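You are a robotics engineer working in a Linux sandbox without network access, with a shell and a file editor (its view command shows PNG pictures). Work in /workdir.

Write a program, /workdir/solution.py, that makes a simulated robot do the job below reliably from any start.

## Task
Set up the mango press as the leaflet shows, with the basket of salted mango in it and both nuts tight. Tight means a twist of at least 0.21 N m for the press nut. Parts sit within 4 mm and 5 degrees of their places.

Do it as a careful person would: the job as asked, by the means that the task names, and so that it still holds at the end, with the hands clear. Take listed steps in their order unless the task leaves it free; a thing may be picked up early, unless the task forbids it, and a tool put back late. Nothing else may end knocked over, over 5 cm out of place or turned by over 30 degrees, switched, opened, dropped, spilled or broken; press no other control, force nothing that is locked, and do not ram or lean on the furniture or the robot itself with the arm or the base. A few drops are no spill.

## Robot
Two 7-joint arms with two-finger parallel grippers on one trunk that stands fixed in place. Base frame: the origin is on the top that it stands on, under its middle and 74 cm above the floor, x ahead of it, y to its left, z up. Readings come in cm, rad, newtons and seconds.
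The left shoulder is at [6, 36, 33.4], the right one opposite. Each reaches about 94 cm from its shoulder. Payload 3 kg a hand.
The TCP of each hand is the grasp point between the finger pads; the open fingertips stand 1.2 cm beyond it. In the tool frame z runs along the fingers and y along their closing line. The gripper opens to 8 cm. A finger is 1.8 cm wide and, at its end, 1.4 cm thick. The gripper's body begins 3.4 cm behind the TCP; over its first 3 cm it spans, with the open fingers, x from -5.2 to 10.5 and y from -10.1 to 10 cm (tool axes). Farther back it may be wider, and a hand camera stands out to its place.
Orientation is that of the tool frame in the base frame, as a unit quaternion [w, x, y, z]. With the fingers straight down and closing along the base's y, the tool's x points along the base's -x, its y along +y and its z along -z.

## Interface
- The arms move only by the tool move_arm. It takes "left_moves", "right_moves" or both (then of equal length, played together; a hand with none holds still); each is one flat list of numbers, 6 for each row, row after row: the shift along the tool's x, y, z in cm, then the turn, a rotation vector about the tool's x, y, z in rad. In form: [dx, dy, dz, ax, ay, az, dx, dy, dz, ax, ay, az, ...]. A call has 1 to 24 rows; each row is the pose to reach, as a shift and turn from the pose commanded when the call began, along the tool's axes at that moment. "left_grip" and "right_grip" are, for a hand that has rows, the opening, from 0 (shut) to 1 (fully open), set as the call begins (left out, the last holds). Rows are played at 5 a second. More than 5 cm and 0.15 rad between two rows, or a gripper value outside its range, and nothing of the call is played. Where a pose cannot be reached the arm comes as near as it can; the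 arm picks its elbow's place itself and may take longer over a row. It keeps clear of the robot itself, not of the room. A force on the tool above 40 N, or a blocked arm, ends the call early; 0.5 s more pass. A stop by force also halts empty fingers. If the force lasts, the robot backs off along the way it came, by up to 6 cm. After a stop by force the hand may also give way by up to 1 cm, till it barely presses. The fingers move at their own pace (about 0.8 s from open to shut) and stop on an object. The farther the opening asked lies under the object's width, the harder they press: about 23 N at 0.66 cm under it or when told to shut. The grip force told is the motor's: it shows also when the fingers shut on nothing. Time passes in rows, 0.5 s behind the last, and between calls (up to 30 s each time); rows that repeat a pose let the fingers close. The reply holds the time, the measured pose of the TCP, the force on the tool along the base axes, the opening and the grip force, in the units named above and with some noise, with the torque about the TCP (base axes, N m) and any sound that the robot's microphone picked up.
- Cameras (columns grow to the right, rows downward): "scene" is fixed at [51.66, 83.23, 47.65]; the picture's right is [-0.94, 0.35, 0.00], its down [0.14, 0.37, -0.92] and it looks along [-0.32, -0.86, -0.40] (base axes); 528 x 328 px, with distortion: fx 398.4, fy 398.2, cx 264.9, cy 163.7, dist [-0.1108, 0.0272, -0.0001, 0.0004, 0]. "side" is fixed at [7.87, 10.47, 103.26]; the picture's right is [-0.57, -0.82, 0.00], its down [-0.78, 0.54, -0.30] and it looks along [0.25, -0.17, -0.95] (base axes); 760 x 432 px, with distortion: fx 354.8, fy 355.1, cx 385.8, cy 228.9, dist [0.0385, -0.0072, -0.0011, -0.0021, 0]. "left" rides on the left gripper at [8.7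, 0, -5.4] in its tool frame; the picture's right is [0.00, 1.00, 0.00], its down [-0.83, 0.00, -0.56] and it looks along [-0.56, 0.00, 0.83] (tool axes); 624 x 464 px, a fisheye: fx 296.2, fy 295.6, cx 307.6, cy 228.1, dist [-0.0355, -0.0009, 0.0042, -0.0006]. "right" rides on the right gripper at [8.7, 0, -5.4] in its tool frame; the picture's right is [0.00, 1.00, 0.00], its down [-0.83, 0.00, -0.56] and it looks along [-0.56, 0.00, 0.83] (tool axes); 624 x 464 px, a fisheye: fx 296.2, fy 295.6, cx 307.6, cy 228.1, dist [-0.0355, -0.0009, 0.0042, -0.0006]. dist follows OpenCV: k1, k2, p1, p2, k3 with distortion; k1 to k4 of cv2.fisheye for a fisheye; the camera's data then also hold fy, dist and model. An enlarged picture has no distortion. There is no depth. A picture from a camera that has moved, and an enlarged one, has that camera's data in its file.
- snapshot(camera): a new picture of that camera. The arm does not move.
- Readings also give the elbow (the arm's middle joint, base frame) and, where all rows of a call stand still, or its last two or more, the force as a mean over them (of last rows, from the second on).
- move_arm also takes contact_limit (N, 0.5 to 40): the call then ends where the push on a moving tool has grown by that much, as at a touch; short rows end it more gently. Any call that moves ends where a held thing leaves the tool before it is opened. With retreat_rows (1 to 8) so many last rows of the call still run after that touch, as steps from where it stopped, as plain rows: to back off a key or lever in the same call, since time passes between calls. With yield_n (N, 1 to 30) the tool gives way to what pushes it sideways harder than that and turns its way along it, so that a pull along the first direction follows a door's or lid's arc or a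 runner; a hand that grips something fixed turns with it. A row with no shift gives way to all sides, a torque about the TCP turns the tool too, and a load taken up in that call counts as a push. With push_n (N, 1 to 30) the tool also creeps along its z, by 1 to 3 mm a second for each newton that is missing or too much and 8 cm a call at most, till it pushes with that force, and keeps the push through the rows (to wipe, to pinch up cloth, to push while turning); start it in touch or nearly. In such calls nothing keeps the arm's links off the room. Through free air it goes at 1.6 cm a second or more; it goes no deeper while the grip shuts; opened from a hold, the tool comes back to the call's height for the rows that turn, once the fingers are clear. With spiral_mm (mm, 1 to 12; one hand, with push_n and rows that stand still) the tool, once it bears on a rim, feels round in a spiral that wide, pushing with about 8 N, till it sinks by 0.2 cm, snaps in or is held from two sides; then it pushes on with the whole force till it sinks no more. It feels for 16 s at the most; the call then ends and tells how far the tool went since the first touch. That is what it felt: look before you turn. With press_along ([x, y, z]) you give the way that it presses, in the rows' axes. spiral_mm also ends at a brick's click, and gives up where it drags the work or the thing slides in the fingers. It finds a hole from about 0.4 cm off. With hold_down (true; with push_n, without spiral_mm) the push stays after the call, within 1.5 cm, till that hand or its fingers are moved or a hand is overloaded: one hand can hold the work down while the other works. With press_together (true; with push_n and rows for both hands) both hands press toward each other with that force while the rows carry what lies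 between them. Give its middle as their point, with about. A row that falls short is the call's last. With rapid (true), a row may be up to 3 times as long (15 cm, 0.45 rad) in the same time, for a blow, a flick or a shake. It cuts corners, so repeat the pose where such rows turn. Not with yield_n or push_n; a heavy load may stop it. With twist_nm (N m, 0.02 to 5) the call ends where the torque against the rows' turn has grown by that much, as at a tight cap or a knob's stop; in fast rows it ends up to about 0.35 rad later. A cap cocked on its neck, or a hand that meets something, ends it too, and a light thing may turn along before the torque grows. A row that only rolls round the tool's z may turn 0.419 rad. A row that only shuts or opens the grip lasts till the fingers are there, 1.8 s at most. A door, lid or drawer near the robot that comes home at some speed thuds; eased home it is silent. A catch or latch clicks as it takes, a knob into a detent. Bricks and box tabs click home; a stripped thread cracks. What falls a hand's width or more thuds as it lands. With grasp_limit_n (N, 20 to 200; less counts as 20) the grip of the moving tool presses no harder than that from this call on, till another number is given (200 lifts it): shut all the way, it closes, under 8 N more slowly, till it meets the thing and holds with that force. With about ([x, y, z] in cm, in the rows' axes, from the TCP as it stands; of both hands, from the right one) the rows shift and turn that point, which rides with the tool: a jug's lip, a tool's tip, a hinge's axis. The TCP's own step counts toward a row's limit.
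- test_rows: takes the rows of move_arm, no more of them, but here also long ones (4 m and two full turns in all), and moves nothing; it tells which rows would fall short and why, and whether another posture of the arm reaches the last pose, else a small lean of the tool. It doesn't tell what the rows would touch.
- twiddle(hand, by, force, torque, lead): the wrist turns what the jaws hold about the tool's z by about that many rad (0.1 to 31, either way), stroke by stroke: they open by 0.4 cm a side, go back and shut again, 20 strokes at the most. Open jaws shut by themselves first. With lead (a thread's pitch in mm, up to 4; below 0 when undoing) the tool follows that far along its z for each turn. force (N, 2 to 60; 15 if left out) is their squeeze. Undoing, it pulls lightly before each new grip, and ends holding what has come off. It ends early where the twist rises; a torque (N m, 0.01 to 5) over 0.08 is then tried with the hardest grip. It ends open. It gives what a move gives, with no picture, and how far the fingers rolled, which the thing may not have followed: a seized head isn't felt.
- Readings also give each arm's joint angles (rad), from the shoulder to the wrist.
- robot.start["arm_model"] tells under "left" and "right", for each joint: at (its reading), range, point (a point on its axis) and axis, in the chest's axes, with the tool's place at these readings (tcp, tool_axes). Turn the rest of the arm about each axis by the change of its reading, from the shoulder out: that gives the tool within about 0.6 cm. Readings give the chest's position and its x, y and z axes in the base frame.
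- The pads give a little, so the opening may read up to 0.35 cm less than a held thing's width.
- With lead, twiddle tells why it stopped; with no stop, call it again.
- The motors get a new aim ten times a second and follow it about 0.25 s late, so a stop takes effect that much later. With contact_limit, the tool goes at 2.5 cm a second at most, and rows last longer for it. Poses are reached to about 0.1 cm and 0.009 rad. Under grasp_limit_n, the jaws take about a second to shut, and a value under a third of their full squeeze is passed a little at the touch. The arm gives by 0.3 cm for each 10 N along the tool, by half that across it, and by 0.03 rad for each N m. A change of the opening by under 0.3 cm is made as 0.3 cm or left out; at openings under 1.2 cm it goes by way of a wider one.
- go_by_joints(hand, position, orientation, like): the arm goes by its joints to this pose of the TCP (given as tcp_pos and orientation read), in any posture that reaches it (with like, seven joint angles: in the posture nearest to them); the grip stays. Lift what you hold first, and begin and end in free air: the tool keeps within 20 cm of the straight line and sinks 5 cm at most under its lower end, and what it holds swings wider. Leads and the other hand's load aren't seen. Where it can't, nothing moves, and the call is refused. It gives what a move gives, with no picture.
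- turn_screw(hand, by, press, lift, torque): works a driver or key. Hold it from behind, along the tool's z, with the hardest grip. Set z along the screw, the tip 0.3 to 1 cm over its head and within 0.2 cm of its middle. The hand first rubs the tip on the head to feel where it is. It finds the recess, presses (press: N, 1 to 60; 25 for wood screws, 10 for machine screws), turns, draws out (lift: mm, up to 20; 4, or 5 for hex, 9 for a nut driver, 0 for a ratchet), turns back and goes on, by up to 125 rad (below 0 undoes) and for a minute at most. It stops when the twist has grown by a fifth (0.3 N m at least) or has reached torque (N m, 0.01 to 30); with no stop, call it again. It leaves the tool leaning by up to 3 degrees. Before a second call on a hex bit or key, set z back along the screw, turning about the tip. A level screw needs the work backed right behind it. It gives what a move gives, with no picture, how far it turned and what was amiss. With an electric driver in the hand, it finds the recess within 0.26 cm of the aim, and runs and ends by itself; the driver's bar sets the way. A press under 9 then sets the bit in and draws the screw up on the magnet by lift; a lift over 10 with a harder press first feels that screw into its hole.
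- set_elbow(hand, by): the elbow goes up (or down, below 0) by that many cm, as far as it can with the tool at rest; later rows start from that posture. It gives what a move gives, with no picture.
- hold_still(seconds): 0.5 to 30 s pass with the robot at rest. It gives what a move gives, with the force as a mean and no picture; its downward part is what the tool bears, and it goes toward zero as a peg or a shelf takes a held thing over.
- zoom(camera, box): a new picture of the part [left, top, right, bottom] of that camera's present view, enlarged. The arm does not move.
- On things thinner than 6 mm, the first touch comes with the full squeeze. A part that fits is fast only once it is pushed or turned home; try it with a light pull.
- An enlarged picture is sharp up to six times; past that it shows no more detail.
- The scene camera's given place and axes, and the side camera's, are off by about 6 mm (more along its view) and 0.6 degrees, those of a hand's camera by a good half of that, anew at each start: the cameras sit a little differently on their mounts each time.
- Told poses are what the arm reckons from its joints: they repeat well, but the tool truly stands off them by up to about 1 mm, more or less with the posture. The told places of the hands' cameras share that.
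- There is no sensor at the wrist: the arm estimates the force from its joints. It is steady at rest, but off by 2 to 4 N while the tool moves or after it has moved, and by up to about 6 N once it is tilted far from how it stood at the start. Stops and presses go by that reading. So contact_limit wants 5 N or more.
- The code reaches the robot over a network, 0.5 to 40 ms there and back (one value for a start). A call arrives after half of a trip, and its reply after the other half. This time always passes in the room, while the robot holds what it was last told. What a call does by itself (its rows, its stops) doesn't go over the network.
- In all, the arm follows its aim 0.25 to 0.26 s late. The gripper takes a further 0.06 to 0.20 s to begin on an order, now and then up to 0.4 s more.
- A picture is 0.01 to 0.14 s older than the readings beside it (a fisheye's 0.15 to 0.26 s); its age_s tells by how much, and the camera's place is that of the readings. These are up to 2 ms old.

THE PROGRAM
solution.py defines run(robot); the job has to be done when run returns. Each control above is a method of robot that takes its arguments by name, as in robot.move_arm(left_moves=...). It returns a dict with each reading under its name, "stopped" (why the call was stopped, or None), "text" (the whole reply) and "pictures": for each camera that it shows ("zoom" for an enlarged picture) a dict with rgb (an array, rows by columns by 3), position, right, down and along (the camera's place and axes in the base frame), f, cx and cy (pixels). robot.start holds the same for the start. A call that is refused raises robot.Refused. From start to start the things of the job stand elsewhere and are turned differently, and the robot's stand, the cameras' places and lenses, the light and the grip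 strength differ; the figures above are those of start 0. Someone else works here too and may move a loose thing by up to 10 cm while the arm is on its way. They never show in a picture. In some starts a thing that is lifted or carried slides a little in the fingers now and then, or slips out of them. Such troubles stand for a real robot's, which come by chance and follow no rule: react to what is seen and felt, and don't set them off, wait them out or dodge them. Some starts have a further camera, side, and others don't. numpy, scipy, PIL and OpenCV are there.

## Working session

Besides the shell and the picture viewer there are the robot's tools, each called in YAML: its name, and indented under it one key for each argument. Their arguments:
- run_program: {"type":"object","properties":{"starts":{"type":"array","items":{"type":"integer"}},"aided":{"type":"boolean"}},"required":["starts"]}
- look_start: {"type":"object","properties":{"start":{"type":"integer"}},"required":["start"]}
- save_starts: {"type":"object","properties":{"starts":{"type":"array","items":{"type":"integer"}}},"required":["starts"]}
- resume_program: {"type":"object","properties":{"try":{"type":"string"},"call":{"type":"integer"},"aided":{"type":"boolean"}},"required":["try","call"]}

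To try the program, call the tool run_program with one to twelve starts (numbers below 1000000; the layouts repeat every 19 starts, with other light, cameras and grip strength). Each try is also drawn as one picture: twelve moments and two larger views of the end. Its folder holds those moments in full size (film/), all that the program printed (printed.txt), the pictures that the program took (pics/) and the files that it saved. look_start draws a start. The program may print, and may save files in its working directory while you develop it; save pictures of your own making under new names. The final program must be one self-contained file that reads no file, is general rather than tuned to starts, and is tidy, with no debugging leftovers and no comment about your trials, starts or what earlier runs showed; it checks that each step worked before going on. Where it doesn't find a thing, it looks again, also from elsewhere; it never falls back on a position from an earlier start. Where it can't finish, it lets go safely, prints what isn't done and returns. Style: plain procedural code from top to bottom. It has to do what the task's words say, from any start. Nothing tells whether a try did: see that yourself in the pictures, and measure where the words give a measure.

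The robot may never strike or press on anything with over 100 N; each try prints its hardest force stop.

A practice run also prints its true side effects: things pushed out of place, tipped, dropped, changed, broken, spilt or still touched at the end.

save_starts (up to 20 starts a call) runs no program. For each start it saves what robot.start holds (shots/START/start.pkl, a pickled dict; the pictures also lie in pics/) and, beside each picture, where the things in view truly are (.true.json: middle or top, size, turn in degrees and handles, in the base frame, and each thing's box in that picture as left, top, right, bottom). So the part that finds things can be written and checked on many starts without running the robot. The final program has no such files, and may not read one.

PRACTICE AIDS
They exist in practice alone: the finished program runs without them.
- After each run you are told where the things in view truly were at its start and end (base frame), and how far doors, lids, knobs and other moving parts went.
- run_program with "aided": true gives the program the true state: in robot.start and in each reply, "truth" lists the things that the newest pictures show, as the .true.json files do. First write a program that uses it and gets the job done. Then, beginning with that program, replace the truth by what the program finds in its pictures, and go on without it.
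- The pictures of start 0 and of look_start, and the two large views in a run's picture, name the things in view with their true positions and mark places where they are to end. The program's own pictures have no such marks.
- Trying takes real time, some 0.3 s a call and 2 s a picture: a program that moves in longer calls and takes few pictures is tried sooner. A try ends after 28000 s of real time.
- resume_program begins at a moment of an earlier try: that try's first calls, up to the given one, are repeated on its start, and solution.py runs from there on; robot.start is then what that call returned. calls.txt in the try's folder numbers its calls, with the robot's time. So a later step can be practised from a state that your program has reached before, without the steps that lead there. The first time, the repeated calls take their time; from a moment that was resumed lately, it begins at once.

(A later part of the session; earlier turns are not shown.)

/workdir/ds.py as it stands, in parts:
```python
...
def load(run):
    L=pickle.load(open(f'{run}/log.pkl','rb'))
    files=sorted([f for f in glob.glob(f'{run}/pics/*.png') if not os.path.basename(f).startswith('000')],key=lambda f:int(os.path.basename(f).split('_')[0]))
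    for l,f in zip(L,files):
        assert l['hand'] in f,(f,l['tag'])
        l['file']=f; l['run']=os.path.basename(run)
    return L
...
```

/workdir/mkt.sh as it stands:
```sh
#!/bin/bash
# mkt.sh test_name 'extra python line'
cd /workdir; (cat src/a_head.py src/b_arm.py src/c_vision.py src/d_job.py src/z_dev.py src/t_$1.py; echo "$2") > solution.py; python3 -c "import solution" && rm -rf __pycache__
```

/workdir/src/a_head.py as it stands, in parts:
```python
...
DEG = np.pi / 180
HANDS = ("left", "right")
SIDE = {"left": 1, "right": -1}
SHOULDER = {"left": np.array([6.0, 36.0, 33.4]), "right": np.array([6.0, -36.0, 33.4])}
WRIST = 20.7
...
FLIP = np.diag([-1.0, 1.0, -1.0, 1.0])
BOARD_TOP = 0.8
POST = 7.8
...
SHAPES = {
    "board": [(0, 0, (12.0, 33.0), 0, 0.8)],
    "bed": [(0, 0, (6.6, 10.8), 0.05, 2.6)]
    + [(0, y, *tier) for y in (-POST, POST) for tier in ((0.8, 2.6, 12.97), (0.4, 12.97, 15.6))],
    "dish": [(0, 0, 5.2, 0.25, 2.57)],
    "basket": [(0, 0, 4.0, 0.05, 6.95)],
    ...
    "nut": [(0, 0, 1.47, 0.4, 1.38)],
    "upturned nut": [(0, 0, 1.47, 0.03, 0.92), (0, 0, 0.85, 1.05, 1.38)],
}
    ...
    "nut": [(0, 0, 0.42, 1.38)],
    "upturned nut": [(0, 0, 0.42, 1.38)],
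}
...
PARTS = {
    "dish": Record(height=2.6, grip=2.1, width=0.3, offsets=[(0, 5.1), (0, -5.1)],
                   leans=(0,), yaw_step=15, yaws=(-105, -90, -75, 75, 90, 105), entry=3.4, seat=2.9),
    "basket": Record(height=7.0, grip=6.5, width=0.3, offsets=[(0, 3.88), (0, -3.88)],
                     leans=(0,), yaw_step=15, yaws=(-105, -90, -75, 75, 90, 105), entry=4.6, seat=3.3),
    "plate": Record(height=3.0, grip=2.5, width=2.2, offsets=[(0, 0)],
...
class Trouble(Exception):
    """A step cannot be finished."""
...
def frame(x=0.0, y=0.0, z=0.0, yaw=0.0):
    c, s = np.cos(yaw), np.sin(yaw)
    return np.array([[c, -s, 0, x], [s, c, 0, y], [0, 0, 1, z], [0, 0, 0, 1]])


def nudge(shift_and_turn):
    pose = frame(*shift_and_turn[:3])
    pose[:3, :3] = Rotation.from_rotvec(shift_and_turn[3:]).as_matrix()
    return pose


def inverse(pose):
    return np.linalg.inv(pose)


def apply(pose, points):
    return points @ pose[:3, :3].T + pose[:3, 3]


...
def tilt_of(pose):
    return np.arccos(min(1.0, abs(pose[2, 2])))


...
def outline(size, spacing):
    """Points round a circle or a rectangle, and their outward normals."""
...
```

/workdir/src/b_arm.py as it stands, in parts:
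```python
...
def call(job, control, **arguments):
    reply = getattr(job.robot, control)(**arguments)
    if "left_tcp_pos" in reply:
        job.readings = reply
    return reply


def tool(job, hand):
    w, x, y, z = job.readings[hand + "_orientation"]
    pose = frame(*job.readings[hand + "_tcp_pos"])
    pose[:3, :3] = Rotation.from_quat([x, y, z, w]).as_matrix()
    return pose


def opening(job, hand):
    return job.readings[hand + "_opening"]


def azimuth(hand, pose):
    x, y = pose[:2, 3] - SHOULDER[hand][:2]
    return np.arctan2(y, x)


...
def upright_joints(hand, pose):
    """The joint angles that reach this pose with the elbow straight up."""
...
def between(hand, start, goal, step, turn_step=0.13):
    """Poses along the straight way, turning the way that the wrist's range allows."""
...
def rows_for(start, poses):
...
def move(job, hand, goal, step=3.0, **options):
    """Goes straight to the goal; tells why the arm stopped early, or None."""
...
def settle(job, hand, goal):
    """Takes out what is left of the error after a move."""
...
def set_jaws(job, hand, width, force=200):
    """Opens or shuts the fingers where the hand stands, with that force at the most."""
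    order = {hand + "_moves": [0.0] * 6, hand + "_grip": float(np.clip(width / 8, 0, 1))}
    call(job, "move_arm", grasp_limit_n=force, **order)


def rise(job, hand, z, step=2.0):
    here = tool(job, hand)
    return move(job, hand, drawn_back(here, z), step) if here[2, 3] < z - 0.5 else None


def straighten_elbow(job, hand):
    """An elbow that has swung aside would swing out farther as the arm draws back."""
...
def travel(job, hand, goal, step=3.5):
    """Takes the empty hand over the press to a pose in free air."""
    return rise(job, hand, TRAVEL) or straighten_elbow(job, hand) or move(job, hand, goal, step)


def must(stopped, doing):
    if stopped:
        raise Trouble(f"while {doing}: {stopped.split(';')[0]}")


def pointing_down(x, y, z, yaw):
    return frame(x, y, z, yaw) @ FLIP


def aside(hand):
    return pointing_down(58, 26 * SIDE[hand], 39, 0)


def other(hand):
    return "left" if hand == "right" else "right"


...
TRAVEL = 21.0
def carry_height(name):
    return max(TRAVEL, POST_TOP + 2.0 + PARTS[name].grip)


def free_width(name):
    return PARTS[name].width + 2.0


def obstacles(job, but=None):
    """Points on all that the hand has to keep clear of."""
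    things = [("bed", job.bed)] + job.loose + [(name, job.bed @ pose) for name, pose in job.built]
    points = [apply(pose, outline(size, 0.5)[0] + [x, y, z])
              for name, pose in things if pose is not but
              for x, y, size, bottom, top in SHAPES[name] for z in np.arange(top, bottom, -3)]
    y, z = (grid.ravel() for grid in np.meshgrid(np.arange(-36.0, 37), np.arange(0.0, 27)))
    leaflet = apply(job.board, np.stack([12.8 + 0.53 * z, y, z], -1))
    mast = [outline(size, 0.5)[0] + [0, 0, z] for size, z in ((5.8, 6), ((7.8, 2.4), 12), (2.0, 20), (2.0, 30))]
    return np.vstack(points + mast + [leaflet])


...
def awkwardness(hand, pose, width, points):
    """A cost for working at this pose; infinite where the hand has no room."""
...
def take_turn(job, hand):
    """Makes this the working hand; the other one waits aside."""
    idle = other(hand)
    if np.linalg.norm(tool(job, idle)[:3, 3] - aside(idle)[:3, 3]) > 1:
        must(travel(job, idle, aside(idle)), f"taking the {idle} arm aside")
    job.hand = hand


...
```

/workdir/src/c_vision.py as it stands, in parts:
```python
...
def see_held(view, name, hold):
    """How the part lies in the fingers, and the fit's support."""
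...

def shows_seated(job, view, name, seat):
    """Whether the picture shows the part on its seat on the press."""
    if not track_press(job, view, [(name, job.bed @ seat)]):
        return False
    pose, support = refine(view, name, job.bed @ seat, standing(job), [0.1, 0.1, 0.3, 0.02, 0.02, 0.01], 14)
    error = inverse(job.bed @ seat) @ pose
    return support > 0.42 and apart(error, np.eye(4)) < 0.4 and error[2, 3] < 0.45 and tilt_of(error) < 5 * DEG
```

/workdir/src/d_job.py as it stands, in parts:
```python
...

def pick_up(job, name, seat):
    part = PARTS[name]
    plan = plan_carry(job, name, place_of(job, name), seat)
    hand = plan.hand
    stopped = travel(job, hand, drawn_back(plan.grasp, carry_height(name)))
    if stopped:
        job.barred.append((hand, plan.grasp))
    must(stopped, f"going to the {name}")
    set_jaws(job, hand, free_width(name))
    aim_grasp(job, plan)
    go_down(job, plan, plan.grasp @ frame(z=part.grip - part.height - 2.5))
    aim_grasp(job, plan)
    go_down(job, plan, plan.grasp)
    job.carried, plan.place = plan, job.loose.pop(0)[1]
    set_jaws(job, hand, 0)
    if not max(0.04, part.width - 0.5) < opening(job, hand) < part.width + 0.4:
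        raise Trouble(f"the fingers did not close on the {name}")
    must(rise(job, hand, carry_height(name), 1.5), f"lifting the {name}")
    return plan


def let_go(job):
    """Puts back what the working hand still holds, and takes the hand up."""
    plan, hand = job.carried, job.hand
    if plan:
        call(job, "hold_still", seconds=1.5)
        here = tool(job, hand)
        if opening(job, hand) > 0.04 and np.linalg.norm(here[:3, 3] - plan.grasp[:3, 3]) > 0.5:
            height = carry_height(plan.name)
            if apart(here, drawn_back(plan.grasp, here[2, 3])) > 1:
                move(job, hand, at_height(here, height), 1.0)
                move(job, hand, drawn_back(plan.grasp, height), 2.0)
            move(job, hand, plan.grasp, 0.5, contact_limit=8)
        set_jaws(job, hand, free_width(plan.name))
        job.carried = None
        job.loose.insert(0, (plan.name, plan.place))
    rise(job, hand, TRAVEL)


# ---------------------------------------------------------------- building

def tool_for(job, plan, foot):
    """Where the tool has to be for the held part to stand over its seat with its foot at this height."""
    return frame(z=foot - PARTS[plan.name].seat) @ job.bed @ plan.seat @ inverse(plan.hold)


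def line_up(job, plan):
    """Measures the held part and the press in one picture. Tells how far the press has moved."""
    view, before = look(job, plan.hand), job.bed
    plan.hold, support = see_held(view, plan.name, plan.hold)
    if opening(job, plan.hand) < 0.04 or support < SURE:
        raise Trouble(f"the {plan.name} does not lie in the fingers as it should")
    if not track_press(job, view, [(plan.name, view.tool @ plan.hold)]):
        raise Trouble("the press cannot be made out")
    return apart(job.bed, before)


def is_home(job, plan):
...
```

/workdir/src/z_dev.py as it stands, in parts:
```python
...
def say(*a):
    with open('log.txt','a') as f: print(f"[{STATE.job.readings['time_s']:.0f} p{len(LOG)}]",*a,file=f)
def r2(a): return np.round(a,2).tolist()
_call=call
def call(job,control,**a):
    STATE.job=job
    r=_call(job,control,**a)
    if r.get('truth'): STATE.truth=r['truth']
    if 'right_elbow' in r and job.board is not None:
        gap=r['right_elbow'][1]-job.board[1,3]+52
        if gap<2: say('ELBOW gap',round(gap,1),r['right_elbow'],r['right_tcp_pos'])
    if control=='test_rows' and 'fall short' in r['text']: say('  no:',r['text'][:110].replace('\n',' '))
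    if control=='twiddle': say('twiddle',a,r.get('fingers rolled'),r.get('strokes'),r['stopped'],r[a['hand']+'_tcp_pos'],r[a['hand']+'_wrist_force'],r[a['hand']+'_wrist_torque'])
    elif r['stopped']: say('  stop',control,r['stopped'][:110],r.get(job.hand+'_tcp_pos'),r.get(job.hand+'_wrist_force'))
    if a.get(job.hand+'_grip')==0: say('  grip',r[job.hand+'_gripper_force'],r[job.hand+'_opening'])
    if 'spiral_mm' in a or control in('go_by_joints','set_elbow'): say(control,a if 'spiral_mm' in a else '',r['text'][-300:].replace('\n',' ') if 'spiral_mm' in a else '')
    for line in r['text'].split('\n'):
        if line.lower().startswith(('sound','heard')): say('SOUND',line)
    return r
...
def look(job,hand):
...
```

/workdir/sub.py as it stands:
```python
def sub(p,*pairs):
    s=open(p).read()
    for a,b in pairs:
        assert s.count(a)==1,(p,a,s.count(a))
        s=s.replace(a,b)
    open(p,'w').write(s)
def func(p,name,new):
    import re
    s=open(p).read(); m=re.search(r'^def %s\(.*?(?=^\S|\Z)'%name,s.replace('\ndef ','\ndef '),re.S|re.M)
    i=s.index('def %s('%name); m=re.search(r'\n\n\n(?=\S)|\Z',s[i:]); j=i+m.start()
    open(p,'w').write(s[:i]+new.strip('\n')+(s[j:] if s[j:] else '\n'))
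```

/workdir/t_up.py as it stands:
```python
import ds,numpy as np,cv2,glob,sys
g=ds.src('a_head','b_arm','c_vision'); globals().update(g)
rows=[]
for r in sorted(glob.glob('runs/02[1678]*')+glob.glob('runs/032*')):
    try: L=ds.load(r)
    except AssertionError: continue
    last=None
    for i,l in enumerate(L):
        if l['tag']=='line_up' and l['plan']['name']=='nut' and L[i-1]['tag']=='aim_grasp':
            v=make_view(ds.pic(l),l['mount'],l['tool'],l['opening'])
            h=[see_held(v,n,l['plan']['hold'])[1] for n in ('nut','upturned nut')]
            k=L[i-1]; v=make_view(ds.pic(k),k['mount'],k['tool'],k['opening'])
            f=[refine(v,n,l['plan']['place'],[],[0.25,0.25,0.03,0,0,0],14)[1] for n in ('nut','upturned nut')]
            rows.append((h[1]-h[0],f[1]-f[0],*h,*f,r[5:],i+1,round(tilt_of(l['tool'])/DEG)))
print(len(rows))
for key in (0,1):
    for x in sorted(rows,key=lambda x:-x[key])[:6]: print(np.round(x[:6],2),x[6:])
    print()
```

View /workdir/m.png

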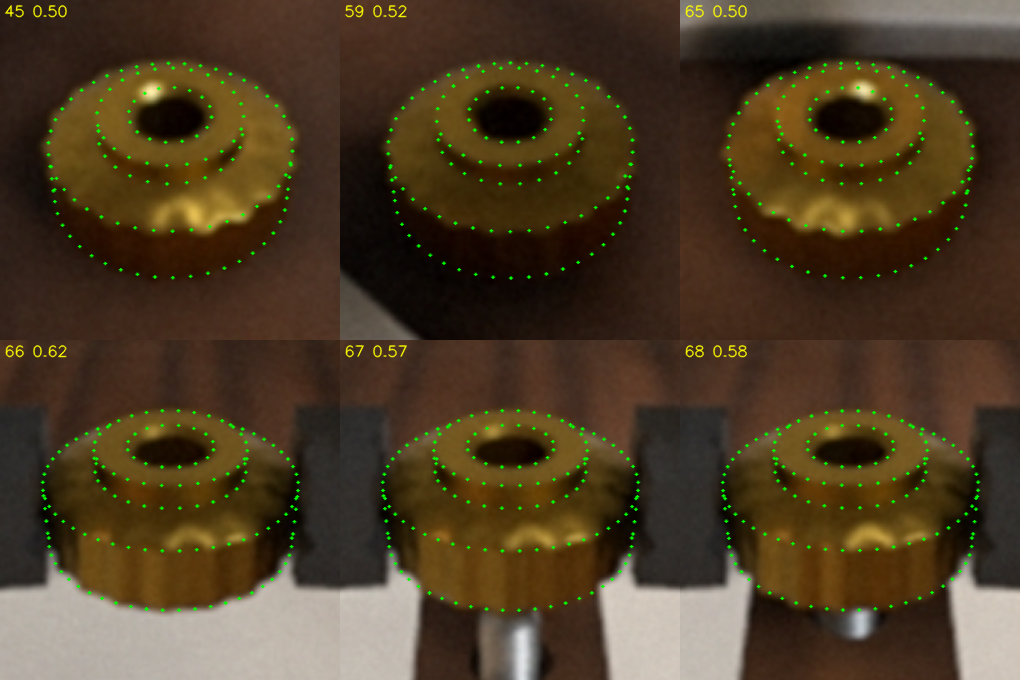

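```bash
cd /workdir && python3 - <<'P'
from sub import sub
sub('src/a_head.py',
 ('[(0, 0, 1.47, 0.03, 0.92), (0, 0, 0.85, 1.05, 1.38)]','[(0, 0, 1.5, 0.08, 0.92), (0, 0, 0.88, 1.05, 1.36)]'),
 ('"upturned nut": [(0, 0, 0.42, 1.38)]','"upturned nut": [(0, 0, 0.5, 1.36)]'))
P
python3 t_up.py | head -5
cat > src/t_flip.py <<'P'

def restore(robot,run,i):
    l=pickle.load(open(f'/workdir/runs/{run}/log.pkl','rb'))
    mount={h:[e['mount'] for e in l[:i] if e['hand']==h][-1] for h in HANDS}
    e=l[i-1]
    return Record(robot=robot,readings=robot.start,hand=e['hand'],mount=mount,board=e['board'],bed=e['bed'],loose=e['loose'],built=e['built'],barred=[],carried=e['plan'] and Record(**e['plan']))
def run(robot):
    job=restore(robot,'032_start69',66); plan=job.carried
    call(job,'hold_still',seconds=0.5)
    def st(h,s): print(h,s,r2(tool(job,h)[:3,3]),'J',r2(job.readings[h+'_joint angles']),'elb',job.readings[h+'_elbow'])
    def flat(hand,a,back): return frame(40,0,34)@nudge([0,0,0,-SIDE[hand]*90*DEG,0,0])@frame(z=back,yaw=a*DEG)@FLIP
    for hand in HANDS:
        for a in (0,45,-45,90,-90):
            down=pointing_down(42,20*SIDE[hand],34,0)
            rise(job,hand,34); move(job,hand,down); straighten_elbow(job,hand)
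            goal=flat(hand,a,10)
            t=call(job,'test_rows',**{hand+'_moves':rows_for(tool(job,hand),between(hand,tool(job,hand),goal,99,0.5))})['text']
            if 'fall short' in t: print(hand,a,t[:160].replace('\n',' ')); continue
            st(hand,(a,move(job,hand,goal,2.0))); st(hand,move(job,hand,flat(hand,a,1)))
            move(job,hand,goal); st(hand,move(job,hand,down))
        move(job,hand,aside(hand))
P
./mkt.sh flip ""
```

```text
60
[0.13 0.01 0.48 0.62 0.49 0.5 ] ('032_start69', 66, 0)
[-0.23 -0.24  0.59  0.35  0.48  0.24] ('027_start45', 58, 10)
[-0.25 -0.24  0.59  0.34  0.47  0.23] ('028_start45', 45, 10)
[-0.25 -0.31  0.56  0.31  0.59  0.28] ('028_start66', 43, 10)
```

resume_program:
  try: "032_start69"
  call: 488
  aided: true

```text
start 69: the program ran to its end; ended at 1076 s after 86 calls; force stops 0; side effects: press nut0 is still touched; pressed on wallx- with the arm or base; picture: runs/033_start69/film.png
truly, at the start (base frame, cm): brine dish middle [38.2, 22.8, 2.1], turned -90.0 degrees; mango basket middle [38.8, -16.2, 4.3], turned -90.0 degrees; pressing plate middle [23.4, 20.7, 2.3], turned -173.0 degrees; pressure block middle [35.0, 33.3, 3.5], turned 157.0 degrees; press bar middle [21.7, -26.1, 1.6], turned -48.0 degrees; press nut middle [23.9, -10.8, 1.5], turned 155.0 degrees; press nut middle [39.2, -25.6, 1.5], turned 177.0 degrees; mango press leaflet middle [58.2, 11.3, 13.3], turned -93.0 degrees; press bed middle [33.0, 3.3, 8.6], turned -90.0 degrees; press work board middle [33.0, 3.3, 0.4], turned -90.0 degrees
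truly, at the end (base frame, cm): brine dish middle [33.0, 3.6, 4.2], turned -124.0 degrees; mango basket middle [33.0, 3.5, 6.8], turned -94.0 degrees; pressing plate middle [33.0, 3.5, 10.0], turned -148.0 degrees; pressure block middle [33.1, 3.5, 12.0], turned 167.0 degrees; press bar middle [33.0, 3.5, 14.6], turned -90.0 degrees; press nut middle [58.4, 26.1, 38.2], turned -51.0 degrees; press nut middle [33.0, 11.4, 16.1], turned -123.0 degrees; mango press leaflet middle [58.2, 11.3, 13.3], turned -93.0 degrees; press bed middle [33.0, 3.6, 8.6], turned -90.0 degrees; press work board middle [33.0, 3.3, 0.4], turned -90.0 degrees
34.03] J [0.32, -0.48, 0.09, 2.53, 0.05, 1.09, 0.36] elb [-1.18, 37.59, 65.2]
left (-90, None) [40.0, 9.93, 33.94] J [1.64, -1.56, -1.54, 2.9, 0.06, 0.17, -1.6] elb [16.3, 67.01, 33.9]
left None [39.96, 1.01, 33.98] J [2.02, -1.57, -1.54, 2.8, 0.05, -0.12, -1.59] elb [27.3, 60.77, 33.71]
left None [42.02, 20.01, 34.05] J [0.39, -0.48, 0.03, 2.53, 0.01, 1.09, 0.4] elb [-0.81, 38.61, 65.19]
right (0, None) [40.01, -10.03, 34.09] J [0.97, -0.4, -0.76, 2.76, 1.61, 1.2, -0.92] elb [6.79, -44.89, 64.8]
right None [40.03, -1.05, 33.98] J [1.11, -0.24, -0.64, 2.66, 1.88, 1.17, -0.99] elb [9.89, -39.3, 65.71]
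right None [41.96, -20.1, 33.97] J [0.35, -0.48, 0.06, 2.53, 0.03, 1.09, 0.4] elb [-1.1, -38.01, 65.2]
right (45, 'stopped in row 9 (right hand): the arm was blocked (forearm on something outside); the commanded pose is now the measured one') [41.14, -15.1, 33.58] J [0.82, -0.67, -0.42, 2.82, 0.8, 0.54, -0.55] elb [-0.89, -48.21, 62.88]
right stopped in row 3 (right hand): the arm was blocked; the commanded pose is now the measured one [41.06, -13.64, 33.55] J [0.93, -0.66, -0.5, 2.82, 0.92, 0.51, -0.68] elb [0.89, -49.31, 62.81]
right None [41.97, -20.02, 34.06] J [0.3, -0.48, 0.11, 2.53, 0.05, 1.09, 0.37] elb [-1.41, -37.29, 65.22]
right (-45, None) [40.1, -9.99, 34.03] J [0.56, -0.31, -0.37, 2.76, 1.68, 1.36, -0.14] elb [5.69, -39.69, 65.92]
right None [39.91, -1.1, 33.92] J [0.69, -0.2, -0.22, 2.67, 1.92, 1.25, -0.18] elb [8.3, -36.49, 66.0]
right None [41.99, -19.92, 33.98] J [0.31, -0.48, 0.1, 2.53, 0.06, 1.09, 0.37] elb [-1.22, -37.51, 65.19]
right (90, 'stopped in row 14 (right hand): the arm was blocked (forearm on something outside); the commanded pose is now the measured one') [40.95, -13.83, 33.89] J [0.88, -0.69, -0.36, 2.99, 0.17, 0.04, -0.43] elb [-0.71, -48.89, 62.68]
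right stopped in row 2 (right hand): the arm was blocked (forearm on something outside); the commanded pose is now the measured one [40.98, -12.13, 33.87] J [0.98, -0.66, -0.42, 2.98, 0.18, -0.02, -0.46] elb [1.42, -49.0, 63.0]
right None [41.99, -20.01, 33.98] J [0.27, -0.48, 0.14, 2.53, 0.08, 1.09, 0.35] elb [-1.52, -36.91, 65.2]
right (-90, None) [40.09, -10.03, 33.96] J [0.25, -0.29, -0.06, 2.77, 1.71, 1.43, 0.66] elb [4.91, -36.79, 65.99]
right the arm fell short [40.47, -9.44, 34.13] J [0.52, -0.57, 0.09, 2.93, 2.86, 0.82, 0.24] elb [-3.1, -40.41, 64.49]
right the arm fell short [41.08, -10.68, 34.5] J [-0.02, -0.75, 0.72, 2.94, 2.86, 0.82, 0.66] elb [-11.01, -30.11, 60.69]
```

```bash
cd /workdir; grep ^left runs/033_start69/printed.txt | cut -c1-170
```

```text
left (0, None) [40.02, 9.94, 34.01] J [1.09, -0.44, -0.86, 2.76, 1.58, 1.15, -0.93] elb [7.5, 46.71, 64.19]
left None [39.92, 0.99, 33.95] J [1.24, -0.27, -0.76, 2.66, 1.86, 1.12, -0.99] elb [10.4, 40.5, 65.41]
left None [42.12, 20.07, 34.02] J [0.4, -0.48, 0.02, 2.53, 0.0, 1.09, 0.41] elb [-0.61, 38.6, 65.31]
left (45, None) [39.96, 9.94, 33.92] J [0.73, -0.34, -0.52, 2.76, 1.65, 1.3, -0.14] elb [6.0, 41.5, 65.6]
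left None [39.89, 1.0, 34.07] J [0.86, -0.22, -0.39, 2.66, 1.91, 1.22, -0.19] elb [8.8, 37.58, 65.9]
left None [41.93, 20.12, 34.05] J [0.41, -0.49, 0.0, 2.54, 0.0, 1.08, 0.42] elb [-0.91, 38.9, 65.2]
left (-45, None) [40.0, 9.91, 34.04] J [1.61, -1.27, -1.31, 2.82, 0.99, 0.34, -1.46] elb [15.22, 65.18, 44.8]
left None [40.02, 1.09, 34.0] J [2.04, -1.49, -1.35, 2.68, 1.12, -0.03, -1.67] elb [27.31, 60.29, 37.9]
left None [41.9, 20.03, 33.96] J [0.39, -0.48, 0.03, 2.53, 0.01, 1.09, 0.41] elb [-0.79, 38.6, 65.2]
left (90, None) [40.05, 10.07, 33.94] J [0.37, -0.3, -0.18, 2.77, 1.7, 1.4, 0.65] elb [5.21, 37.92, 65.99]
left None [39.9, 0.96, 34.08] J [0.5, -0.2, -0.04, 2.67, 1.94, 1.28, 0.62] elb [7.59, 35.5, 66.01]
left None [42.03, 19.99, 34.03] J [0.32, -0.48, 0.09, 2.53, 0.05, 1.09, 0.36] elb [-1.18, 37.59, 65.2]
left (-90, None) [40.0, 9.93, 33.94] J [1.64, -1.56, -1.54, 2.9, 0.06, 0.17, -1.6] elb [16.3, 67.01, 33.9]
left None [39.96, 1.01, 33.98] J [2.02, -1.57, -1.54, 2.8, 0.05, -0.12, -1.59] elb [27.3, 60.77, 33.71]
left None [42.02, 20.01, 34.05] J [0.39, -0.48, 0.03, 2.53, 0.01, 1.09, 0.4] elb [-0.81, 38.61, 65.19]
```

```bash
cd /workdir && python3 - <<'P'
from sub import sub,func
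func('src/b_arm.py','straighten_elbow','''
def swing_to(job, hand, goal, posture):
    """Goes to the goal by the joints, into the posture nearest to this one."""
    x, y, z, w = Rotation.from_matrix(goal[:3, :3]).as_quat().tolist()
    try:
        return call(job, "go_by_joints", hand=hand, position=goal[:3, 3].tolist(), orientation=[w, x, y, z],
                    like=[float(angle) for angle in posture])["stopped"]
    except job.robot.Refused:
        return "the arm has no way there"


def straighten_elbow(job, hand):
    """An elbow that has swung aside would swing out farther as the arm draws back."""
    way = azimuth(hand, tool(job, hand) @ frame(z=-WRIST))
    x, y, _ = job.readings[hand + "_elbow"] - SHOULDER[hand]
    if abs(y * np.cos(way) - x * np.sin(way)) < (4 if hand == "right" else 10):
        return None
    stopped = rise(job, hand, TRAVEL + 6)
    if not stopped and swing_to(job, hand, tool(job, hand), upright_joints(hand, tool(job, hand))):
        return call(job, "set_elbow", hand=hand, by=20)["stopped"]
    return stopped
''')
sub('src/b_arm.py',
 ('''    y, z = (grid.ravel()''','''    if but is not None and but[2, 3] < BOARD_TOP / 2:
        points.append(apply(job.board, outline(SHAPES["board"][0][2], 0.5)[0] + [0, 0, BOARD_TOP]))
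    y, z = (grid.ravel()'''))
sub('src/d_job.py',
 ('''    if not max(0.04, part.width - 0.5) < opening(job, hand) < part.width + 0.4:
''','''    if not grips(job, hand, name):
'''),
 ('''def pick_up(job, name, seat):''','''def grips(job, hand, name):
    width = PARTS[name].width
    return max(0.04, width - 0.5) < opening(job, hand) < width + 0.4


def pick_up(job, name, seat):'''),
 ('''    must(rise(job, hand, carry_height(name), 1.5), f"lifting the {name}")
    return plan
''','''    must(rise(job, hand, carry_height(name), 1.5), f"lifting the {name}")
    if name == "nut" and is_upturned(look(job, hand), plan.hold):
        turn_over(job, plan)
        raise Trouble("the nut lay upside down")
    return plan


def free_spot(job, hand, hold):
    """A plan to stand the held nut on a clear part of the board."""
    points = obstacles(job)
    places = [job.board @ frame(x, y * SIDE[hand], BOARD_TOP, yaw * DEG)
              for x, y, yaw in product((-3, 3), (19, 24), (-45, 0, 45))]
    place = min(places, key=lambda place: awkwardness(hand, place @ inverse(hold), free_width("nut"), points))
    return Record(name="nut", hand=hand, hold=hold, place=place, grasp=place @ inverse(hold))


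def turn_over(job, plan):
    """Passes an upturned nut to the other hand, which takes it from the far side.

    The hands meet level and face to face over the press, with their fingers crosswise.
    """
    giver, taker, width = plan.hand, other(plan.hand), free_width("nut")
    spin, last_joint = {"left": 135 * DEG, "right": -45 * DEG}, {"left": 1.43, "right": -0.14}
    holds = {giver: plan.hold, taker: frame(z=0.3) @ FLIP}
    meets = {hand: nudge([40, 0, 34, -SIDE[hand] * 90 * DEG, 0, 0]) @ frame(yaw=spin[hand]) @ inverse(holds[hand])
             for hand in HANDS}
    waits = {hand: pointing_down(44, 20 * SIDE[hand], 34, 0) for hand in HANDS}
    set_jaws(job, taker, width)
    stopped = rise(job, giver, 30)
    for hand in (giver, taker):
        level = [0.3, -0.3, 0.0, 2.77, 1.7, 1.45, last_joint[hand]]
        stopped = stopped or travel(job, hand, waits[hand]) or swing_to(job, hand, meets[hand] @ frame(z=-9), level)
    for hand in (giver, taker):
        stopped = stopped or move(job, hand, meets[hand], 0.5, contact_limit=9) or settle(job, hand, meets[hand])
    if not stopped:
        set_jaws(job, taker, 0)
        if grips(job, taker, "nut"):
            job.hand, job.carried = taker, free_spot(job, taker, frame(z=PARTS["nut"].height) @ holds[taker])
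        set_jaws(job, other(job.hand), width)
    for hand in (other(job.hand), job.hand):
        if tilt_of(tool(job, hand)) > 45 * DEG:
            move(job, hand, meets[hand] @ frame(z=-9), 1.0)
            swing_to(job, hand, waits[hand], upright_joints(hand, waits[hand]))
    take_turn(job, job.hand)
'''),
 ('''            height = carry_height(plan.name)
            if apart''','''            height = max(carry_height(plan.name), here[2, 3])
            if apart'''))
sub('src/c_vision.py',
 ('''def shows_seated(''','''def is_upturned(view, hold):
    """Whether the held nut shows the boss on its underside."""
    return see_held(view, "upturned nut", hold)[1] > see_held(view, "nut", hold)[1] - 0.03


def shows_seated('''))
sub('src/z_dev.py',
 ("        if gap<2: say(","        if gap<4: say("),
 ("say(control,a if 'spiral_mm' in a else '',","say(control,a if 'spiral_mm' in a else (a['hand'],before,r[a['hand']+'_elbow'],r2(r[a['hand']+'_joint angles'])),"),
 ("    r=_call(job,control,**a)\n","    before=job.readings.get(a.get('hand','')+'_elbow')\n    r=_call(job,control,**a)\n"))
P
cat > src/t_flip.py <<'P'

def restore(robot,run,i):
    l=pickle.load(open(f'/workdir/runs/{run}/log.pkl','rb'))
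    mount={h:[e['mount'] for e in l[:i] if e['hand']==h][-1] for h in HANDS}
    e=l[i-1]
    return Record(robot=robot,readings=robot.start,hand=e['hand'],mount=mount,board=e['board'],bed=e['bed'],loose=e['loose'],built=e['built'],barred=[],carried=e['plan'] and Record(**e['plan']))
def run(robot):
    job=restore(robot,'032_start69',66); plan=job.carried
    call(job,'hold_still',seconds=0.5)
    print(is_upturned(look(job,job.hand),plan.hold))
    _sj=set_jaws
    def sj(job,hand,w,force=200):
        _sj(job,hand,w,force)
        if tilt_of(tool(job,hand))>1: look(job,hand); say('jaws',hand,w,opening(job,hand),[(r2(tool(job,h)[:3,3]),job.readings[h+'_wrist_force']) for h in HANDS])
    globals()['set_jaws']=sj
    turn_over(job,plan); let_go(job)
    # and back again, from the other side
    globals()['is_upturned']=lambda *a:True
    try: pick_up(job,'nut',frame(0,-POST,15.3))
    except Trouble as t: print(t); let_go(job)
    look(job,job.hand)
P
./mkt.sh flip ""
```

```text
(no output)
```

resume_program:
  try: "032_start69"
  call: 488
  aided: true

```text
start 69: the program ran to its end; ended at 994 s after 44 calls; force stops 0; side effects: none; picture: runs/034_start69/film.png
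truly, at the start (base frame, cm): brine dish middle [38.2, 22.8, 2.1], turned -90.0 degrees; mango basket middle [38.8, -16.2, 4.3], turned -90.0 degrees; pressing plate middle [23.4, 20.7, 2.3], turned -173.0 degrees; pressure block middle [35.0, 33.3, 3.5], turned 157.0 degrees; press bar middle [21.7, -26.1, 1.6], turned -48.0 degrees; press nut middle [23.9, -10.8, 1.5], turned 155.0 degrees; press nut middle [39.2, -25.6, 1.5], turned 177.0 degrees; mango press leaflet middle [58.2, 11.3, 13.3], turned -93.0 degrees; press bed middle [33.0, 3.3, 8.6], turned -90.0 degrees; press work board middle [33.0, 3.3, 0.4], turned -90.0 degrees
truly, at the end (base frame, cm): brine dish middle [33.0, 3.6, 4.2], turned -124.0 degrees; mango basket middle [33.0, 3.5, 6.8], turned -94.0 degrees; pressing plate middle [33.0, 3.5, 10.0], turned -148.0 degrees; pressure block middle [33.1, 3.5, 12.0], turned 167.0 degrees; press bar middle [33.0, 3.5, 14.6], turned -90.0 degrees; press nut middle [41.5, -20.2, 1.5], turned -17.0 degrees; press nut middle [33.0, 11.4, 16.1], turned -123.0 degrees; press bed middle [33.0, 3.6, 8.6], turned -90.0 degrees; press work board middle [33.0, 3.3, 0.4], turned -90.0 degrees; mango press leaflet middle [58.2, 11.3, 13.3], turned -93.0 degrees
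True
the nut has been moved
```

```bash
cd /workdir; ls; cat mk.sh mkt.sh; cat runs/034_start69/log.txt | head -100
```

```text
a.txt
b.txt
ds.py
explore5.py
layouts.pkl
lib0.py
m.png
m2.png
meas.py
mk.sh
mkt.sh
mont.py
mounts.pkl
o1.txt
o2.txt
pics
plancheck.py
rep.sh
runs
shots
solution.py
src
start0
sub.py
t_base.py
t_bias.py
t_cal.py
t_col.py
t_det.py
t_det2.py
t_dims.py
t_el.py
t_held.py
t_map.py
t_ov.py
t_plan.py
t_plan2.py
t_plan3.py
t_press.py
t_prof.py
t_reg.py
t_set.py
t_show.py
t_tilt.py
t_up.py
t_up2.py
tbl.py
#!/bin/bash
# mk.sh dev | final
cd /workdir; cat src/a_head.py src/b_arm.py src/c_vision.py src/d_job.py > solution.py
[ "$1" = dev ] && cat src/z_dev.py >> solution.py
python3 -c "import solution" && rm -rf __pycache__ && wc -l solution.py
#!/bin/bash
# mkt.sh test_name 'extra python line'
cd /workdir; (cat src/a_head.py src/b_arm.py src/c_vision.py src/d_job.py src/z_dev.py src/t_$1.py; echo "$2") > solution.py; python3 -c "import solution" && rm -rf __pycache__
[921 p1]   held upturned nut [-0.19, 0.08, 1.01] [-0.05, -0.05, -0.0] foot 20.02 0.62 open 2.93 
[921 p1]   held nut [-0.22, 0.03, 1.39] [0.02, 0.14, -0.0] foot 19.64 0.41 open 2.93 err [-0.26, 0.0, -0.16] tilt 180 yaw -59
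[930 p1] go_by_joints ('left', [1.11, 37.59, 65.72], [5.0, 37.09, 66.0], [0.27, -0.29, -0.1, 2.76, 1.69, 1.44, 1.44]) 
[935 p1] go_by_joints ('right', [0.71, -37.4, 65.6], [5.19, -36.7, 66.01], [0.26, -0.28, -0.05, 2.76, 1.72, 1.43, -0.13]) 
[950 p2] jaws right 0 2.93 [([40.12, 1.41, 34.2], [-0.5, 0.5, 0.6]), ([39.81, -0.26, 33.8], [-6.8, -0.6, -5.1])]
[953 p3] jaws left 4.9 4.93 [([40.2, 1.38, 34.28], [-5.1, -0.3, -1.7]), ([40.0, -0.26, 33.96], [-1.7, -1.2, -5.5])]
[958 p3] go_by_joints ('left', [4.89, 37.1, 66.0], [1.09, 38.0, 65.59], [0.4, -0.42, 0.0, 2.48, -0.0, 1.08, 0.4]) 
[964 p3] go_by_joints ('right', [5.1, -36.69, 66.01], [1.11, -38.07, 65.61], [0.4, -0.42, 0.0, 2.48, -0.0, 1.08, 0.4]) 
[966 p3] LET GO None
[970 p3]   stop move_arm stopped in row 4 (right hand): the held thing left the tool; the commanded pose is now the measured one [40.39, -20.28, 34.0] [-1.1, 0.1, -0.9]
[970 p3] SOUND heard: thud
[988 p3] PLAN nut right [35.94, -20.66, 2.15] 35 -> 90 lean 0 cost 3.8 room 3.4
[992 p4]   locate nut [35.94, -20.66, 0.8] 0.0 err [-5.56, -0.46, 0.0] tilt 0 yaw -17
[992 p4] LET GO the nut has been moved
```

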